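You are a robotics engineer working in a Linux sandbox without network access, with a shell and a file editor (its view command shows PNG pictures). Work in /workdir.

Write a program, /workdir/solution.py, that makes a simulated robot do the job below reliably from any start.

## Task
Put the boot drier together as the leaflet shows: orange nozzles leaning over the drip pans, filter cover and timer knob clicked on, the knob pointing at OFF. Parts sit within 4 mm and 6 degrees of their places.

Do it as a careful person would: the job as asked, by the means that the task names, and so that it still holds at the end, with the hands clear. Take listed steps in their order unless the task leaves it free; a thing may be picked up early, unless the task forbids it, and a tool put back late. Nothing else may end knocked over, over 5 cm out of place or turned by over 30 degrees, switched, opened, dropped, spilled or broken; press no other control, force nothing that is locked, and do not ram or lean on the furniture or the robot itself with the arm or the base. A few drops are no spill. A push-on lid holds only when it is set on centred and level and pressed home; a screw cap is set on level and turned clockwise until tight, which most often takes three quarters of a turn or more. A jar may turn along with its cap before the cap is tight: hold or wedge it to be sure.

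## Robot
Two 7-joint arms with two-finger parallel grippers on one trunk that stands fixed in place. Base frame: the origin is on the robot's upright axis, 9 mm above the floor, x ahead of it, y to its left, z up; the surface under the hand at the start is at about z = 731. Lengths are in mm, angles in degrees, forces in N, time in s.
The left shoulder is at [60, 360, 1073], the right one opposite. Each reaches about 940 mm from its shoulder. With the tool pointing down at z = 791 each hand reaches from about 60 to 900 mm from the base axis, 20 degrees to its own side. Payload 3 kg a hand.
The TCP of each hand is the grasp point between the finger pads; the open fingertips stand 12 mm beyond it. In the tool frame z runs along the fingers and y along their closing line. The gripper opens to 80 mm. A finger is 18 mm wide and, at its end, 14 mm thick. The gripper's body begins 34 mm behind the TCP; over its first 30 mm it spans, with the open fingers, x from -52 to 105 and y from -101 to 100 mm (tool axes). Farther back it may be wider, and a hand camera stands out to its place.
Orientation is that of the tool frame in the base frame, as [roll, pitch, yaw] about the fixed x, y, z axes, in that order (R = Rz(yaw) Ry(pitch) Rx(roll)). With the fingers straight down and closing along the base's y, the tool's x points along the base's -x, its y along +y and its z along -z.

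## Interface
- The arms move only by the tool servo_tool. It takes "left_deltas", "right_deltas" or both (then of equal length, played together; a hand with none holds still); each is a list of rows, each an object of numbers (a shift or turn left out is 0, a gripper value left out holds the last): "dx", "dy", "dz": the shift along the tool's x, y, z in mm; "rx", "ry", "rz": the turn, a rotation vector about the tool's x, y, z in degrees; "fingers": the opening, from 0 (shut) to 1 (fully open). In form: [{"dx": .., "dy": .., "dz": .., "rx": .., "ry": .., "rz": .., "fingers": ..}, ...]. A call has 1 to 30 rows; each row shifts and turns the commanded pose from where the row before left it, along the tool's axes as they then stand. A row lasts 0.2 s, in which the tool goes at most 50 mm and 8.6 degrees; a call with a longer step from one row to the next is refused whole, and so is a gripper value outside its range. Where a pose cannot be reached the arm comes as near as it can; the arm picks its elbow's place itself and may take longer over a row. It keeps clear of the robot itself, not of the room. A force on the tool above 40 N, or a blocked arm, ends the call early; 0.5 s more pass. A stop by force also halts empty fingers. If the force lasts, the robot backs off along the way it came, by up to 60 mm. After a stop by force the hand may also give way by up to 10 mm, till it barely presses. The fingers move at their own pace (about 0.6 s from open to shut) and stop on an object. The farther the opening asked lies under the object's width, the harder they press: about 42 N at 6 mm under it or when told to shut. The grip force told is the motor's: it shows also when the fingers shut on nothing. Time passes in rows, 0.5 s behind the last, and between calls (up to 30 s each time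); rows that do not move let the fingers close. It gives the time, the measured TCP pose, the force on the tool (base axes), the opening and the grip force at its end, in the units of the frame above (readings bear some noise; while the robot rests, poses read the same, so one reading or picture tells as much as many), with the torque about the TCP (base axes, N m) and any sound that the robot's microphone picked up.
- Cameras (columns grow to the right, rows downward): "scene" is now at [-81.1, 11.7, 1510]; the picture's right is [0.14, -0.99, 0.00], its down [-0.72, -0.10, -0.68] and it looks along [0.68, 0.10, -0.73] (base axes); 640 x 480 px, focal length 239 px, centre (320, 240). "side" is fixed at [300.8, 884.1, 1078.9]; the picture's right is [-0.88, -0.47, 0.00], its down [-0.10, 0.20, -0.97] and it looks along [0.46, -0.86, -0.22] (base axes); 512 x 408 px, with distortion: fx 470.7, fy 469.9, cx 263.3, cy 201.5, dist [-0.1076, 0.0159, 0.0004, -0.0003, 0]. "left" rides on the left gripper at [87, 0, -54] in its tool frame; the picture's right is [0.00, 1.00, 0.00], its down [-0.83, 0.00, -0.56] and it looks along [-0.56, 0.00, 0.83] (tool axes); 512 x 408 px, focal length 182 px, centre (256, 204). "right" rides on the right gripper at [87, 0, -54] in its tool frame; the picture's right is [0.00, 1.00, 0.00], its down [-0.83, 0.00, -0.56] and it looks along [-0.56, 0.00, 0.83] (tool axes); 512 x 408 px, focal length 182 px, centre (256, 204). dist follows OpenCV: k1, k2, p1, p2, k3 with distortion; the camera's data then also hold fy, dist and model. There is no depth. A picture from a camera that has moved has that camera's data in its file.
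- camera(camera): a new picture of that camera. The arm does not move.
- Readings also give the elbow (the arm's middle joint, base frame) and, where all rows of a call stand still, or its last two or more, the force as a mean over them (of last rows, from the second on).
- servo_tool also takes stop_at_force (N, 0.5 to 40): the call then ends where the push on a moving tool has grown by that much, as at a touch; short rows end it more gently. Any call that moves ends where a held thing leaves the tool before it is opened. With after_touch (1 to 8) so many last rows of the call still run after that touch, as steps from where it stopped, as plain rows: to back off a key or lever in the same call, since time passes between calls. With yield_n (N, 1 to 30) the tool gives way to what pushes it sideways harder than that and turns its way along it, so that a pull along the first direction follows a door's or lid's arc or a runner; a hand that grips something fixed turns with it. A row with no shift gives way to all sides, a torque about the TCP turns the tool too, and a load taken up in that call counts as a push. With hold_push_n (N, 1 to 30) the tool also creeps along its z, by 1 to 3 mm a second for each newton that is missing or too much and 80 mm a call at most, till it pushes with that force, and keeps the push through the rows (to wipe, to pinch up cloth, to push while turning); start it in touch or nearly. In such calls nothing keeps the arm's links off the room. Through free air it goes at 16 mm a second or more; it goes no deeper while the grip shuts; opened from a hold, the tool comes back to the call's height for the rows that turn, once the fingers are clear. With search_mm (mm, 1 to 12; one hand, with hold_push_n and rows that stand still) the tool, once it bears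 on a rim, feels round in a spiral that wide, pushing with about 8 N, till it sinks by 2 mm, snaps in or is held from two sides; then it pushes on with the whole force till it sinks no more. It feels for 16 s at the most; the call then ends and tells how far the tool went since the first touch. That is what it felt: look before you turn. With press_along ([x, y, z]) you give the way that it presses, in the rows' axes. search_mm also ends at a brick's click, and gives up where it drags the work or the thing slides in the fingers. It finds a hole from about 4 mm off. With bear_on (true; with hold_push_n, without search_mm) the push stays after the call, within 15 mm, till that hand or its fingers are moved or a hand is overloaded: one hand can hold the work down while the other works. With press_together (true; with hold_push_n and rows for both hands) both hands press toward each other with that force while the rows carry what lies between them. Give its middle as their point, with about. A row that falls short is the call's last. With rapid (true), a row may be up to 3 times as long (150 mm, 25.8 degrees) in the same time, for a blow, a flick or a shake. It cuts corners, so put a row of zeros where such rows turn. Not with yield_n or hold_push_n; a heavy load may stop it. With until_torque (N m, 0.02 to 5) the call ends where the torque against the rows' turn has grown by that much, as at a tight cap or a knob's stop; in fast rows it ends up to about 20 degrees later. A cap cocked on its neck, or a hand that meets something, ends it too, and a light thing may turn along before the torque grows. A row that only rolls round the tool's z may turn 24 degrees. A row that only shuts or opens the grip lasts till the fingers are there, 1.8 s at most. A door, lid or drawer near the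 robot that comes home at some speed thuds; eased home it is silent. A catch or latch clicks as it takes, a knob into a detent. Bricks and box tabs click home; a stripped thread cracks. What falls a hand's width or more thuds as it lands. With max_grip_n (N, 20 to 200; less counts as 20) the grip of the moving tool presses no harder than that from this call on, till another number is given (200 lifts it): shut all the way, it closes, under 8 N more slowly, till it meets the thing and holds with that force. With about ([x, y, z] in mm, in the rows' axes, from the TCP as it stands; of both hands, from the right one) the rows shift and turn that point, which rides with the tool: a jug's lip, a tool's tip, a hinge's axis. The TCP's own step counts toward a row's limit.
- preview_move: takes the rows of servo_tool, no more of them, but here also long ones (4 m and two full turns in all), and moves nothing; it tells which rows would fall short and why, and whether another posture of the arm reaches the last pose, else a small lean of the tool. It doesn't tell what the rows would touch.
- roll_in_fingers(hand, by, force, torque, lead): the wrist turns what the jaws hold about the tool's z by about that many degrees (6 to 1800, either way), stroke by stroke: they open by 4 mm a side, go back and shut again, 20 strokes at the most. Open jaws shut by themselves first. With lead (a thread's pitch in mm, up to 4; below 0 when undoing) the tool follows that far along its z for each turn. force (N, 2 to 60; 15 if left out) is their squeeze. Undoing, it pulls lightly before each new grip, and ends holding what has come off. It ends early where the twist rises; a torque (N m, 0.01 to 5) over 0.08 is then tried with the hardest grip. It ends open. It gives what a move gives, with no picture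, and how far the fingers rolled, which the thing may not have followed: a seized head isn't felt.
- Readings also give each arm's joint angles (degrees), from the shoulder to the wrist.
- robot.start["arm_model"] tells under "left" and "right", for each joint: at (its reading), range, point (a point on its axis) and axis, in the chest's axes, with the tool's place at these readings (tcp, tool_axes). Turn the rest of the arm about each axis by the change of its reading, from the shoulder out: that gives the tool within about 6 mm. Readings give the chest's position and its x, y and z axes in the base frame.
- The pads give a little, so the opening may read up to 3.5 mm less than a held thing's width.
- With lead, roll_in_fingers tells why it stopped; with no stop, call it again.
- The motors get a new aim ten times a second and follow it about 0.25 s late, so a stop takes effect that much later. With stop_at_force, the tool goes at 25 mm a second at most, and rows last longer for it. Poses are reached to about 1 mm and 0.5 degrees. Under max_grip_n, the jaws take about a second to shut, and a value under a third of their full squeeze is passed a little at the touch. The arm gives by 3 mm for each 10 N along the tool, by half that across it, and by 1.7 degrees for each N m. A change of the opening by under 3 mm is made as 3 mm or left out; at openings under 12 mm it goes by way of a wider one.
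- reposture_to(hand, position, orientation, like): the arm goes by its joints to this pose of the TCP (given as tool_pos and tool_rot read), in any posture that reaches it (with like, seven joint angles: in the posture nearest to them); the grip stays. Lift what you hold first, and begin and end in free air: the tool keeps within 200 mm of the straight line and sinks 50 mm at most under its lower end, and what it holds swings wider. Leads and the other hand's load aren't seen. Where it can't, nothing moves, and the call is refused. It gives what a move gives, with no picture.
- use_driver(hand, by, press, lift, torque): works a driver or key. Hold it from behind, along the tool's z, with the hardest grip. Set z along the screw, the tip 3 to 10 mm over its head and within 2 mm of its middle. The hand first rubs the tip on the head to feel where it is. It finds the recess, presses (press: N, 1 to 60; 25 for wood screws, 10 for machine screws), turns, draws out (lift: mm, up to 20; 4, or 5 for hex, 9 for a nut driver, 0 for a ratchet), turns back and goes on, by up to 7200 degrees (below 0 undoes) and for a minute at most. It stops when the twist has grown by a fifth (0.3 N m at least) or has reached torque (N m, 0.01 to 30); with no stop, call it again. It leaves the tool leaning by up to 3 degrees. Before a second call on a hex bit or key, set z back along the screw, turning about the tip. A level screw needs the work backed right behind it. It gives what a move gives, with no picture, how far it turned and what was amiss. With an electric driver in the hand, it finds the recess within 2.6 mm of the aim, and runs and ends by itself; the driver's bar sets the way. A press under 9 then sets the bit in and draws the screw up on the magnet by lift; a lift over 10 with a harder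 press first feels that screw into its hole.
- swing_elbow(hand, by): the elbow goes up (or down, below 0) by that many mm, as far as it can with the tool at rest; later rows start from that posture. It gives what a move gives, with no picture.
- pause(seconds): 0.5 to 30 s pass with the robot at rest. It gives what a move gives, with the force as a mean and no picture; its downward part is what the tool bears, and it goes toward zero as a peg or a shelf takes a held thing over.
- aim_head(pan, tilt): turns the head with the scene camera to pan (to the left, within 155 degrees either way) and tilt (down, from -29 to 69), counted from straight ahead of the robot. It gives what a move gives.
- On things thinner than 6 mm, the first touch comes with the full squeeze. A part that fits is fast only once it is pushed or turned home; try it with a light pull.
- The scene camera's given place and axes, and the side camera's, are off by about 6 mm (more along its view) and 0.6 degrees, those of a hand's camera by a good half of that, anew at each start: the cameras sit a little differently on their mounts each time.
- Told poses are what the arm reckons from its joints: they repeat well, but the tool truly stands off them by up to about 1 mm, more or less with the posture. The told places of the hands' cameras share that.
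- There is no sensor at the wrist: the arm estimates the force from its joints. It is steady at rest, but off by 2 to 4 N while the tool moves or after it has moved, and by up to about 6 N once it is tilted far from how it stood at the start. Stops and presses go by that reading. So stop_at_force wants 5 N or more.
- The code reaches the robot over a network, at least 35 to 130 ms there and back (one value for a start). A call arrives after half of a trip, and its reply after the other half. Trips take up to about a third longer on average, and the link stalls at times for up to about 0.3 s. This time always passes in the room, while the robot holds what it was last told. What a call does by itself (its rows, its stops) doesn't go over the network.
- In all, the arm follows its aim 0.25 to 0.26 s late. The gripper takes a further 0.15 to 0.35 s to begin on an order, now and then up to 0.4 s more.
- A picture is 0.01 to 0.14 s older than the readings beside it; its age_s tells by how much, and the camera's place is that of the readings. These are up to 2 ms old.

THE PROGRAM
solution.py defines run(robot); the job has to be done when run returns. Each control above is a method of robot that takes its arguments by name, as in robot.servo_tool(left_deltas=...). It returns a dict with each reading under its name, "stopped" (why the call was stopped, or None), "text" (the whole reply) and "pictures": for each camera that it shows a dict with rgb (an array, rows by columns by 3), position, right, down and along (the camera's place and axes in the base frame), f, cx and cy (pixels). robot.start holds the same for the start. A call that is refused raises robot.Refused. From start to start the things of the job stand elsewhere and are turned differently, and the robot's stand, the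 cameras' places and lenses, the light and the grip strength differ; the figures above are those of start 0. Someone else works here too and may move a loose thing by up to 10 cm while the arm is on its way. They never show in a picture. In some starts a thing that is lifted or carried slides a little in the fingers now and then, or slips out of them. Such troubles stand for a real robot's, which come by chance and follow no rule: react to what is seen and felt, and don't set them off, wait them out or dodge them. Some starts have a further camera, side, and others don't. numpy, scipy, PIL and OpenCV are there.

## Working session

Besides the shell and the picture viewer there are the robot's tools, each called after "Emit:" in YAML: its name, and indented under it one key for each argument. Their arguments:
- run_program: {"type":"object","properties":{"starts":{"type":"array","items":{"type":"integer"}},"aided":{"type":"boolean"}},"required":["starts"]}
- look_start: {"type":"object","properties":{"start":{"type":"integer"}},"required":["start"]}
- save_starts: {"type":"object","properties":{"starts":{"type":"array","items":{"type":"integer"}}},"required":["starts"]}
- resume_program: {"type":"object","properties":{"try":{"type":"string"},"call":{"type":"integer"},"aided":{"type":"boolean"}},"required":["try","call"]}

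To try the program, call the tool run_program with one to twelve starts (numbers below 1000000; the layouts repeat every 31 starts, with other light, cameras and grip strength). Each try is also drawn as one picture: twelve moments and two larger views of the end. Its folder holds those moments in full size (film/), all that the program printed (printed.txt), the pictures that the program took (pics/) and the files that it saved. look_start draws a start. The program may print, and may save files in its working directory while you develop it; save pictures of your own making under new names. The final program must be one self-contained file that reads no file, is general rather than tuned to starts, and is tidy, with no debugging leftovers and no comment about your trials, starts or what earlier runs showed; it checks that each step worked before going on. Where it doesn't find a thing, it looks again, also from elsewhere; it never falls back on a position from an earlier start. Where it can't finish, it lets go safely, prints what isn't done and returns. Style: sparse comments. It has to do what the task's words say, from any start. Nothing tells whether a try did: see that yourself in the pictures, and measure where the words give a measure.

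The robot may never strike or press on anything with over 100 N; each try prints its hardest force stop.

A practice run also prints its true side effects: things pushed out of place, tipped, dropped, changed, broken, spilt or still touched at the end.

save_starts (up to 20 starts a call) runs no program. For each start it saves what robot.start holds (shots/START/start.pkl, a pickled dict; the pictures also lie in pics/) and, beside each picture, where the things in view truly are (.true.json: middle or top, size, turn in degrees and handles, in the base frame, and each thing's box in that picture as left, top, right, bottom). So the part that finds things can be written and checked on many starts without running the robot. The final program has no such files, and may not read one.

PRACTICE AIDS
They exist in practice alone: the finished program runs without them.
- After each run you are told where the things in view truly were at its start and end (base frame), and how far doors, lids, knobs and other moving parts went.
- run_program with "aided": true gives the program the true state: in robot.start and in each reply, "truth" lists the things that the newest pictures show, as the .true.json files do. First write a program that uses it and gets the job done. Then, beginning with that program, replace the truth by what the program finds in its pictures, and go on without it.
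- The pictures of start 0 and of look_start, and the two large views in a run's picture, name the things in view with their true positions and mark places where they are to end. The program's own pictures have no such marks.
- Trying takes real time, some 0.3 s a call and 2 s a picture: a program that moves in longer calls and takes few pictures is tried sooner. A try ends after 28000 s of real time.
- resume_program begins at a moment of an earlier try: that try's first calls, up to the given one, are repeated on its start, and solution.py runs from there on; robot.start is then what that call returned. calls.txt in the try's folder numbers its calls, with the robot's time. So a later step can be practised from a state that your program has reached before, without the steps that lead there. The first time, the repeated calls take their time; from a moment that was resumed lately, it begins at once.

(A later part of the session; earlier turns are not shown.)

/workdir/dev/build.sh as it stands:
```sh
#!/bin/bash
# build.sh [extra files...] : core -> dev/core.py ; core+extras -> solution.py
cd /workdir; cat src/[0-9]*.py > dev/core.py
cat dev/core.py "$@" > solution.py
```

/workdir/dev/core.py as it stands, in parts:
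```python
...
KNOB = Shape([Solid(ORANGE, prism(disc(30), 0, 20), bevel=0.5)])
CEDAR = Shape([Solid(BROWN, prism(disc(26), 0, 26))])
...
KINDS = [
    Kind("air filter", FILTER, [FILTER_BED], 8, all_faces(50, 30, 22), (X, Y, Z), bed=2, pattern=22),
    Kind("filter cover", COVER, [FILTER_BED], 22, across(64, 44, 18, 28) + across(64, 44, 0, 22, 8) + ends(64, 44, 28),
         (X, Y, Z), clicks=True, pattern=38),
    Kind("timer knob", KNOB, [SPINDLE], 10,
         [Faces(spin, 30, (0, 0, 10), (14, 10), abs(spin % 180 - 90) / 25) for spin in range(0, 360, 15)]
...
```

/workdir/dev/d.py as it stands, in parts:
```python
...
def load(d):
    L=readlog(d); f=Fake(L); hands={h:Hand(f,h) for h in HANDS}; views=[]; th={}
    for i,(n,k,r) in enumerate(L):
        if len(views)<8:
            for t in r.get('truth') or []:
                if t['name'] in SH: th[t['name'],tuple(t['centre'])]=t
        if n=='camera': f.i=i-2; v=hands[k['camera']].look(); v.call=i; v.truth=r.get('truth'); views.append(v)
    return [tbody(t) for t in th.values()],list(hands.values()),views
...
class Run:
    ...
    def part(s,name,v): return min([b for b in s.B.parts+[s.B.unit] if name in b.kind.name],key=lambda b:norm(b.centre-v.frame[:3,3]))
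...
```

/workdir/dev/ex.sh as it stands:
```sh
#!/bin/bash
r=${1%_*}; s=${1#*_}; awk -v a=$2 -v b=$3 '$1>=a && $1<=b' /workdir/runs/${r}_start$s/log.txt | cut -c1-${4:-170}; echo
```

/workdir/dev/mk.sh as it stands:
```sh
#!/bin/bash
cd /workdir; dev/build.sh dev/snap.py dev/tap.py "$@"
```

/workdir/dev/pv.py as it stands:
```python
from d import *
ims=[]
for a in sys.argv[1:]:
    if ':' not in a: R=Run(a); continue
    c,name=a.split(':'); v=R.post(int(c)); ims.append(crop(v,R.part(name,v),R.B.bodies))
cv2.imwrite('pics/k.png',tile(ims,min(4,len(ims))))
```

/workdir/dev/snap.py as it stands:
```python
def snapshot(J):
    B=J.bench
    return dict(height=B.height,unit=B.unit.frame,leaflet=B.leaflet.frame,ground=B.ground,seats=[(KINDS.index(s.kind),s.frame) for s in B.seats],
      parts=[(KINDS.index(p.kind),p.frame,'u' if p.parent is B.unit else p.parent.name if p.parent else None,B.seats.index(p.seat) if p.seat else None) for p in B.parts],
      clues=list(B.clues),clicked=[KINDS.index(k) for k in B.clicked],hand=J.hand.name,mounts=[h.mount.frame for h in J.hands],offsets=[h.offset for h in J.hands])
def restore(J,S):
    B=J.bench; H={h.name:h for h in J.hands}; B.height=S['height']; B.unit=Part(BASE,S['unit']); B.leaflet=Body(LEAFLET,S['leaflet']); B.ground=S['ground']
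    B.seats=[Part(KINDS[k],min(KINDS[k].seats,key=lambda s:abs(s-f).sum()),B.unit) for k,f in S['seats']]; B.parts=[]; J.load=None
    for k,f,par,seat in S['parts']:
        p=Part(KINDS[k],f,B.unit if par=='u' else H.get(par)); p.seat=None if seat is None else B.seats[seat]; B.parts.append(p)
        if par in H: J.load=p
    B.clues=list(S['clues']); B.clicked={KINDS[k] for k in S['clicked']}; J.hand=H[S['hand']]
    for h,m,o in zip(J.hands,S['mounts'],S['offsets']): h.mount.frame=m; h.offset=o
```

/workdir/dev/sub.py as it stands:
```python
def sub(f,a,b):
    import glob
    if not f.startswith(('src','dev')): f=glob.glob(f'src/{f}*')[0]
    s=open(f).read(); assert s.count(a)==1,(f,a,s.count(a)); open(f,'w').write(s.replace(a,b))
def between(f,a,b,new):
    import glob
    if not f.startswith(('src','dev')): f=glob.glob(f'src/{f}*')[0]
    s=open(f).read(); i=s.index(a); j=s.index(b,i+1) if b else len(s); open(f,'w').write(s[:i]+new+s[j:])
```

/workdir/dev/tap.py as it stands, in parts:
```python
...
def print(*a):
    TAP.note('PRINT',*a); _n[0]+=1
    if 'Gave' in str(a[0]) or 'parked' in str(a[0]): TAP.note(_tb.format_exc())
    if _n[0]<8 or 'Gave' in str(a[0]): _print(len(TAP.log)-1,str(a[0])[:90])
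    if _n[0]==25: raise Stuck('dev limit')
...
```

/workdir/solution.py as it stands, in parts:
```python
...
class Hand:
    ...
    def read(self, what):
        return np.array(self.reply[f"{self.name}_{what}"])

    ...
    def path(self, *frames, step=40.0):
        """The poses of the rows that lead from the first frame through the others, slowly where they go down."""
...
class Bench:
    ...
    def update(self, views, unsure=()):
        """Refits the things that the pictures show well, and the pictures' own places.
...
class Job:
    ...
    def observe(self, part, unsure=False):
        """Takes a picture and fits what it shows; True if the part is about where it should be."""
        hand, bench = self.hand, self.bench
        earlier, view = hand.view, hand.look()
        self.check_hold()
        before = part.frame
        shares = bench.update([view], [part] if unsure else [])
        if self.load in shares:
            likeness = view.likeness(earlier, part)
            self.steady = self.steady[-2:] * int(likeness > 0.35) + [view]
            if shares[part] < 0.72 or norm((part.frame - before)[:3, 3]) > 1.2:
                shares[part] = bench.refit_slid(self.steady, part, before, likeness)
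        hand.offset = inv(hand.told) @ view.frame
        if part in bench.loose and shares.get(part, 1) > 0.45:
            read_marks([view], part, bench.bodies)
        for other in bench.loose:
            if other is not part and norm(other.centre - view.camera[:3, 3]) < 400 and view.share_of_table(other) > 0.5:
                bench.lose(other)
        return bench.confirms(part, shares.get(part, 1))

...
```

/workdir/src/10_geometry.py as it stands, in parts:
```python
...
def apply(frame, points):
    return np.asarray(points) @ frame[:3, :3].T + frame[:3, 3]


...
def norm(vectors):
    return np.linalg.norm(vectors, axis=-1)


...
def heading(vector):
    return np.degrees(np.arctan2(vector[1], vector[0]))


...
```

```bash
cd /workdir && export OMP_NUM_THREADS=1 && cat dev/ev.py | head -40; python3 dev/ev.py 033 2>&1 | grep -v "^  " | cut -c1-200; dev/ex.sh 033_349 28 165 130 | grep -v "see\|FOUND \[\]"; dev/ex.sh 033_339 80 100 140
```

```text
import pickle,sys,glob,numpy as np,re
SE={'air filter':([(-30,-42)],2,180),'filter cover':([(-30,-42)],0,180),'timer knob':([(40,-46)],0,360),'cedar block':([(0,8)],0,1),'drip pan':([(-105,-38),(105,-38)],0,180),'glove duct':([(-38,54),(38,54)],0,180),'glove paddle':([(-38,54),(38,54)],39,180),'boot duct':([(-110,48),(110,48)],0,180),'boot nozzle':([(-110,35),(110,35)],77,360)}
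for d in sorted(sum((glob.glob(f'runs/{a}*') for a in sys.argv[1:]),[])):
    L=pickle.load(open(d+'/log.pkl','rb')); txt=open(d+'/log.txt').read()
    T=max([r.get('truth') or [] for n,k,r in L if n=='camera'][-4:][::-1],key=len)
    out=[]
    U=[t for t in T if t['name']=='drier unit']
    for t in T if U else []:
        if t['name'] in SE:
            u=U[0]; a=np.radians(u['yaw']); R=np.array([[np.cos(a),np.sin(a)],[-np.sin(a),np.cos(a)]]); p=R@(np.array(t['centre'][:2])-u['centre'][:2]); S,z,m=SE[t['name']]
            e=min(np.linalg.norm(p-s) for s in S); dz=t['foot_top_z'][0]-u['foot_top_z'][0]-52.3-z; dy=(t['yaw']-u['yaw']+m/2)%m-m/2
            if e>2.5 or abs(dz)>2.5 or abs(dy)>2.5 or min(t['tilt'],180-t['tilt'])>2 or t['tilt']>90 or t['name']=='timer knob': out.append('%s %.1f z%.1f y%d t%d'%(t['name'],e,dz,dy,t['tilt']))
    print(d[5:],len(L),'calls',L[-1][2].get('clock'),'s',txt.count('CARRY'),'carries',txt.count('SLID'),'slid?',len(T),out[:3])
    P=re.findall(r'(\d+) PRINT (.*)',txt)
    for n,p in P[:8]+P[8:][-1:]: print('     ',n,p[:150])
    if 'Traceback' in txt: print(txt[-400:])
033_start328 432 calls 857.2 s 16 carries 7 slid? 16 ['timer knob 0.4 z0.7 y1 t0']
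033_start339 382 calls 688.6 s 15 carries 9 slid? 16 ['timer knob 1.1 z0.7 y2 t0']
033_start340 421 calls 836.6 s 15 carries 8 slid? 16 ['timer knob 0.7 z1.7 y0 t0']
033_start341 375 calls 681.9 s 14 carries 6 slid? 16 ['drip pan 2.5 z0.7 y-1 t0', 'timer knob 1.2 z0.7 y-1 t0']
033_start342 391 calls 757.5 s 15 carries 7 slid? 16 ['timer knob 0.7 z0.7 y2 t0']
033_start343 375 calls 645.6 s 15 carries 5 slid? 16 ['timer knob 0.1 z0.7 y1 t0']
033_start344 429 calls 815.3 s 16 carries 9 slid? 16 ['timer knob 0.6 z0.7 y1 t0']
033_start345 407 calls 772.1 s 16 carries 7 slid? 16 ['timer knob 1.1 z0.7 y0 t0']
033_start346 400 calls 699.9 s 16 carries 8 slid? 16 ['timer knob 0.7 z0.7 y-2 t0']
033_start347 406 calls 785.1 s 15 carries 8 slid? 16 ['timer knob 0.8 z0.7 y1 t0']
033_start348 505 calls 953.0 s 18 carries 10 slid? 16 ['timer knob 0.4 z0.7 y-1 t0']
033_start349 523 calls 1010.0 s 17 carries 10 slid? 16 ['timer knob 0.5 z1.7 y-1 t0']
28    mark 0.24 -8.0 yaw -138.4 [-142.0]
28 CARRY air filter right cost 31 w 50 62.0 at [550.  36. 745.] lean 15 15 seat [-0.  -3.7 24.9]
34    grip 49.2 29.2 [2.  0.2 2.1]
37    SLID? 0.04 -> 0.82 [-1.5  0.1  1. ] [ 0.  -0.1 -0. ]
46    !  3 (right hand): it sank and bears again, or is held from two sides; the com [-0.5, -0.5, -8.0]
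46    push 4.1 -> -2.9 False [1.8 0.2 0.5]
52    !  3 (right hand): it sank and bears again, or is held from two sides; the com [-0.8, -0.7, -8.8]
52    push 4.9 -> -3.9 False [0.3 0.  2.8]
58    !  3 (right hand): it sank and bears again, or is held from two sides; the com [-0.3, -0.2, -5.1]
58    push 4.0 -> -4.0 False [ 1.3 -0.4  3. ]
59 PRINT the air filter doesn't go in
80    WAYUP fi True 0.87 -4 4 []
80    FOUND [('fi', [892.0, -25.0, 785.0], [0.1, 0.49, 0.87], (521, 0))] missing ['no'] 3.4s
107    WAYUP fi False 1.0 5 17 [0]
107    FOUND [('no', [678.0, -127.0, 779.0], [0.0, 0.0, 1.0], (2, 0)), ('fi', [478.0, -338.0, 745.0], [-0.0, 0.0, 1.0], (1, 0))] m
107 CARRY air filter right cost 28 w 50 62.0 at [ 478. -338.  745.] lean 0 0 seat [-0. -0. 22.]
111    WAYUP fi False 1.0 17 51 [0]
113    grip 49.4 28.5 [ 0.3 -0.4  1.5]
116    SLID? 0.02 -> 0.83 [-1.8  0.5  0. ] [-0.1  0.   0.1]
120    SLID? 0.60 -> 0.78 [ 0.  -0.1  0. ] [-0.  0. -0.]
123    SLID? 0.80 -> 0.94 [-0.   0.1  0. ] [-0.  0. -0.]
125    !  3 (right hand): it sank and bears again, or is held from two sides; the com [-0.7, 0.1, -6.6]
125    push 8.4 -> 1.5 True [2.3 1.  1.3]
126    settle fi 0.0 0.0 True
129    WAYUP fi False 1.0 51 85 [1]
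129    settle fi 1.7 1.0 True
129 CARRY filter cover left cost 17 w 64 76.0 at [441.  72. 748.] lean 0 0 seat [ 0.  0. 22.]
139 PRINT no proper hold on the filter cover
152    WAYUP co True 1.0 -5 26 [0]
152    FOUND [('co', [436.0, 73.0, 747.0], [0.0, 0.0, 1.0], (3, 0))] missing [] 2.8s
152 CARRY filter cover left cost 17 w 44 56.0 at [436.  73. 747.] lean 15 15 seat [-0.2  0.  22.2]
156    WAYUP co False 1.0 26 73 [0]
158    grip 43.9 29.1 [1.7 1.5 0.1]

81    see [-0.1 -0.2 -0.9] U67 gp96 gp73 co83 bd81 gd86 bd66
81    settle co 0.5 0.9 True
81 CARRY timer knob right cost 31 w 30 42.0 at [ 563. -240.  758.] lean 0 0 seat [ 0. -0. 17.]
87    see [-1.2 -0.2  1.3] gd83 kn81 pa85 bd97
87    mark 0.45 -39.1 yaw 125.1 [125.0]
87 PRINT things have changed round the timer knob
87 CARRY timer knob right cost 31 w 30 42.0 at [ 561. -240.  758.] lean 0 0 seat [ 0.  0. 17.]
91    see [-0.5  0.3  0.7] gd85 kn87 pa78 bd95 no97
91    mark 0.44 -0.1 yaw 125.2 [125.0]
93    grip 29.2 31.7 [-1.6 -1.6  0.1]
96    see [-0.5  0.3  0.4] gd93 kn73 pa86 bd98 ('held', [1.2, 0.0, 0.0], [0.0, 0.0, -0.0])
96    SLID? -0.09 -> 0.96 [ 0.  -0.   1.2] [-0. -0. -0.]
100    see [-0.3 -0.1 -0.5] U87 kn91 gp90 pa96 bd94 ('held', [-0.0, -0.2, 0.0], [-0.0, 0.0, -0.0])
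```

```bash
cd /workdir && export OMP_NUM_THREADS=1 && dev/ex.sh 033_349 129 139 150; dev/ex.sh 032_330 48 72 150 | grep -v "FOUND \[\]"; cat > dev/t62.py <<'E'
from d import *
R=Run(sys.argv[1]); last=None
for k in sorted(R.S,key=first):
    if k[0]>int(sys.argv[3]): break
    for kk,f,par,seat in R.S[k]['parts']:
        if sys.argv[2] in KINDS[kk].name and (last is None or abs(f-last).max()>0.3): print(k,f[:3,3].round(1),round(heading(f[:3,0]),1),end=' | '); last=f
print()
E
python3 dev/t62.py 033_349 cover 140; python3 dev/t62.py 032_330 cover 60; python3 dev/pv.py 033_349 136:cover 032_330 56:cover 2>&1 | tail -3
```

```text
129    see [ 0.1 -0.4  0.8] U74 gp92 gp85 no92 fi93
129    WAYUP fi False 1.0 51 85 [1]
129    settle fi 1.7 1.0 True
129 CARRY filter cover left cost 17 w 64 76.0 at [441.  72. 748.] lean 0 0 seat [ 0.  0. 22.]
136    see [-0.5  1.2 -0.9] pa94 co68 bd98
139 PRINT no proper hold on the filter cover

48    !  3 (left hand): it sank and bears again, or is held from two sides; the comm [-0.4, 0.7, -7.0]
48    push 8.0 -> 0.8 True [ 0.4 -0.5  2.3]
49    settle fi 0.0 0.0 True
52    see [-0.4  0.7 -0.8] U92 fi97 pa96 gd92 co70 bd99 no79
52    settle fi 1.3 0.3 True
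52 CARRY filter cover left cost 17 w 64 76.0 at [450. 158. 744.] lean 0 0 seat [-0. -0. 22.]
56    see [-0.3  0.8 -0.6] pa97 gd98 co75 gd64
59 PRINT no proper hold on the filter cover
72    see [-0.6 -0.  -0.5] U72 pa84 gp96 fi85 pa75 gd86 gd86
72    WAYUP co True 1.0 -5 100 [0]
72    FOUND [('co', [446.0, 156.0, 743.0], [0.0, 0.0, 1.0], (3, 0))] missing [] 2.9s
72    see [ 0.  -0.1 -0.3] U72 pa84 gp96 fi85 pa74 gd86 gd84 co96
72    see [ 0.  -0.  -0.1] U72 pa84 gp96 fi86 pa74 gd86 gd85 co96
72 CARRY filter cover left cost 18 w 44 56.0 at [446. 156. 743.] lean 0 0 seat [-0.  0. 19.]

(28, 'loop') [436.6  72.3 733.9] 158.6 | (37, 'post') [437.7  72.9 733.9] 157.4 | (41, 'post') [439.8  73.1 733.9] 158.6 | (50, 'post') [441.6  73.2 733.9] 159.0 | (56, 'post') [442.2  73.3 733.9] 158.7 | (107, 'found') [441.3  71.7 733.9] 158.4 | (136, 'post') [442.2  71.9 733.9] 158.5 | 
(28, 'loop') [445.3 157.  730.2] -159.9 | (34, 'post') [446.2 157.9 730.2] -160.5 | (39, 'post') [447.1 159.  730.2] -159.2 | (43, 'post') [450.  158.8 730.2] -158.7 | (46, 'post') [449.7 158.1 730.2] -158.4 | (52, 'post') [450.5 158.5 730.2] -159.2 | (56, 'post') [451.2 159.1 730.1] -160.2 | 
```

```bash
cd /workdir && export OMP_NUM_THREADS=1 && dev/ex.sh 033_349 30 58 150 | grep see | cut -c1-80; dev/ex.sh 032_330 30 47 150 | grep see | cut -c1-80; python3 dev/pv.py 033_349 37:cover 41:cover 032_330 39:cover 43:cover 2>&1 | tail -3; grep -n "^def fit" -A42 src/30_fit.py; grep -n "^def support" -A12 src/30_fit.py
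```

```text
32    see [-1.2 -0.4 -0.7] pa0 fi72 co92 bd97
37    see [-1.  -0.4 -1.3] fi62 co90 ('held', [-0.1, 0.0, 0.1], [-0.0, 0.0, 0.0]
41    see [-0.6 -0.4 -1.8] U88 fi84 gp94 co95 no90 ('held', [-0.4, 0.1, 0.0], [0
44    see [-0.7 -0.4 -1.7] U84 pa97 fi84 gp95 ('held', [-0.1, 0.0, 0.0], [0.0, 0
50    see [-1.  -0.4 -2.2] U83 pa96 fi80 gp95 co98 ('held', [-0.1, -0.0, 0.0], [
56    see [-0.7 -0.3 -2. ] U82 pa96 fi82 gp93 co98 ('held', [-0.0, -0.0, 0.0], [
34    see [-0.7  0.  -1.7] pa58 gp82 fi86 co92 gd95 bd76
39    see [-0.7 -0.8 -2.6] pa77 gp79 fi86 co84 gd96 ('held', [-0.5, 0.1, -0.0], 
43    see [-0.6  1.  -0.7] U90 fi76 pa95 gd91 co69 bd98 ('held', [-0.0, 0.1, 0.0
46    see [-0.6  0.5 -1.3] U89 fi82 pa98 gd95 co58 no75 ('held', [-0.2, -0.0, -0
244:def fit(views, bodies, unknowns, scene, reaches=(6, 3, 2)):
245-    """Moves the unknowns till the bodies' contours lie on the pictures' edges. Returns the last traces."""
246-    prior = np.concatenate([u.spread for u in unknowns]) ** -2
247-    for reach in reaches:
248-        traces = [Trace(view, body, scene, reach) for view in views
249-                  for body in bodies + (view.fingers if any(u.thing is view.mount for u in unknowns) else [])]
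250-        for width in (0.6 * reach, 0.35 * reach, 0.2 * reach):
251-            normal = np.diag(prior)
252-            pull = -prior * np.concatenate([u.change for u in unknowns])
253-            for trace in traces:
254-                miss, points, slope = trace.misfit()
255-                blocks = {i: u.jacobian(trace, points, slope) for i, u in enumerate(unknowns)}
256-                used = [i for i in blocks if blocks[i] is not None]
257-                if used and len(miss):
258-                    columns = np.concatenate([np.arange(6) + 6 * i for i in used])
259-                    jacobian = np.hstack([blocks[i] for i in used])
260-                    weighted = jacobian.T * (trace.weight / (1 + (miss / width) ** 2))
261-                    normal[np.ix_(columns, columns)] += weighted @ jacobian
262-                    pull[columns] -= weighted @ miss
263-            for unknown, by in zip(unknowns, np.linalg.solve(normal, pull).reshape(-1, 6)):
264-                unknown.step(by)
265-    return traces
266-
267-
268-def support(traces, body):
269-    """The share of the body's visible contour that lies on edges, and that contour's length in pixels."""
270-    mine = [t for t in traces if t.body is body]
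271-    total = sum(t.length.sum() for t in mine)
272-    good = sum(np.minimum(3 * t.weight, t.length) @ np.exp(-(t.misfit()[0] / 1.1) ** 2) for t in mine)
273-    return good / max(total, 1.0), total
274-
275-
268:def support(traces, body):
269-    """The share of the body's visible contour that lies on edges, and that contour's length in pixels."""
270-    mine = [t for t in traces if t.body is body]
271-    total = sum(t.length.sum() for t in mine)
272-    good = sum(np.minimum(3 * t.weight, t.length) @ np.exp(-(t.misfit()[0] / 1.1) ** 2) for t in mine)
273-    return good / max(total, 1.0), total
274-
275-
```

View /workdir/pics/k.png

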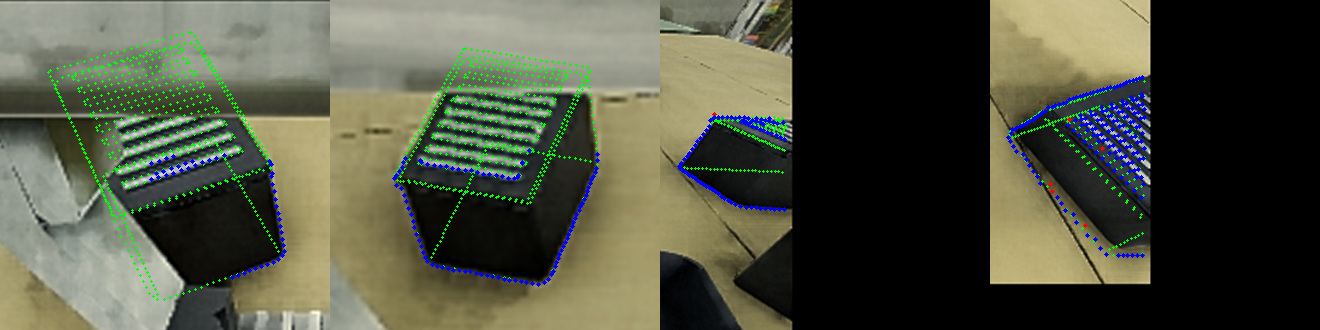

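```bash
cd /workdir && export OMP_NUM_THREADS=1 && dev/ex.sh 033_344 190 207 130 ; dev/ex.sh 032_338 198 226 130 | grep -v "FOUND \[\]"; cat > dev/t63.py <<'E'
# error of loose standing parts' stored pose against truth, at survey and at worst later
from d import *
import glob
for d in sorted(sum((glob.glob(f'runs/{a}*') for a in sys.argv[1:]),[])):
    L=pickle.load(open(d+'/log.pkl','rb')); S=pickle.load(open(d+'/states.pkl','rb')); ks=sorted(S,key=first); out=[]
    T=[t for i in range(28) for t in (L[i][2].get('truth') or []) if 'centre' in t]
    for kk,f0,par,seat in S[ks[0]]['parts']:
        K=KINDS[kk]; t=min((t for t in T if t['name']==K.name),key=lambda t:norm(np.array(t['centre'])-apply(f0,K.shape.centre)))
        def err(f): return round(norm((apply(f,K.shape.centre)-t['centre'])[:2]),1), 0 if K.shape in(KNOB,CEDAR) else round(abs((heading(f[:3,0])-t['yaw']+90)%180-90))
        e0=err(f0); w=e0; f=f0
        for k in ks:
            c=[p for p in S[k]['parts'] if p[0]==kk and p[2] is None and norm(p[1][:3,3]-f[:3,3])<12]
            if not c: break
            f=c[0][1]; e=err(f); w=(max(w[0],e[0]),max(w[1],e[1]))
        if w[0]>5 or w[1]>7: out.append(f'{K.name.split()[0][0]}{K.name.split()[1][:2]} {e0[0]}/{e0[1]}>{w[0]}/{w[1]}')
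    print(d[5:],'; '.join(out))
E
python3 dev/t63.py 032 033
```

```text
191    see [ 0.1  0.1 -0.9] U86 bd99 pa88 co78 no75 ce79 ('held', [-0.6, -0.0, 0.1], [0.1, 0.0, -0.1])
192    push 1.2 -> 1.2 True [-3.3  0.4  0.6]
193    settle pa 0.0 0.0 True
196    see [-0.1 -0.2 -0.9] U91 bd88 pa97 co86 no80 ce68
196    settle pa 1.0 0.6 True
196 CARRY glove duct left cost 66 w 30 57.0 at [877.  21. 768.] lean 30 30 seat [-0.  -6.  52.4]
203    see [ 0.5  0.5 -0.8] gd83
205    grip 37.7 40.9 [-0.7  0.5  0.6]
206 PRINT the glove duct is held across its corners

198    settle pa 0.0 0.0 True
201    see [0.1 0.4 0.4] U85 pa94 pa95 ce80 co87 no71 gd93
201    settle pa 2.1 1.2 True
201 CARRY glove duct right cost 22 w 30 42.0 at [ 789. -192.  761.] lean 15 15 seat [-0.  -1.9 49.2]
207    see [-0.   0.1 -0.3] gp91 bd78 no64 gd68
209    grip 26.1 39.3 [ 3.5 -2.5  2.6]
211 PRINT no proper hold on the glove duct
224    see [ 1.2  0.7 -0.2] U72 gp91 bd81 no82
224    FOUND [('gd', [788.0, -192.0, 761.0], [0.0, 0.0, 1.0], (1, 0))] missing [] 1.6s
224    see [ 0.3 -0.1 -0.1] U72 gp92 bd88 no86 gd85
224    see [ 0.1 -0.  -0. ] U73 gp92 bd89 no86 gd85
224 CARRY glove duct right cost 32 w 26 38.0 at [ 789. -192.  761.] lean 15 15 seat [ 2.7  0.  52.1]

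032_start327 
032_start328 
032_start329 
032_start330 fco 1.0/0>6.9/2
032_start331 
032_start332 
032_start333 
032_start334 gdu 0.5/2>2.5/8
032_start335 bno 1.6/1>1.9/9
032_start336 
032_start337 
032_start338 gdu 2.1/89>2.3/89
033_start328 
033_start339 
033_start340 dpa 0.1/0>6.2/6
033_start341 gdu 1.1/0>5.2/1
033_start342 
033_start343 
033_start344 bdu 0.4/0>1.5/8
033_start345 
033_start346 
033_start347 bno 1.2/1>3.1/8
033_start348 
033_start349 fco 0.9/0>6.3/2
```

```bash
cd /workdir && export OMP_NUM_THREADS=1 && python3 - <<'E'
import sys; sys.path.insert(0,'dev')
from sub import *
sub('70','''        before = part.frame
        shares = bench.update([view], [part] if unsure else [])
''','''        before = part.frame
        glimpsed = {other: other.frame for other in bench.loose if norm((other.centre - part.centre)[:2]) > 90}
        shares = bench.update([view], [part] if unsure else [])
        for other, frame in glimpsed.items():
            other.frame = frame
''')
E
dev/mk.sh; python3 -c "import ast;ast.parse(open('solution.py').read())"
```

```text
(no output)
```

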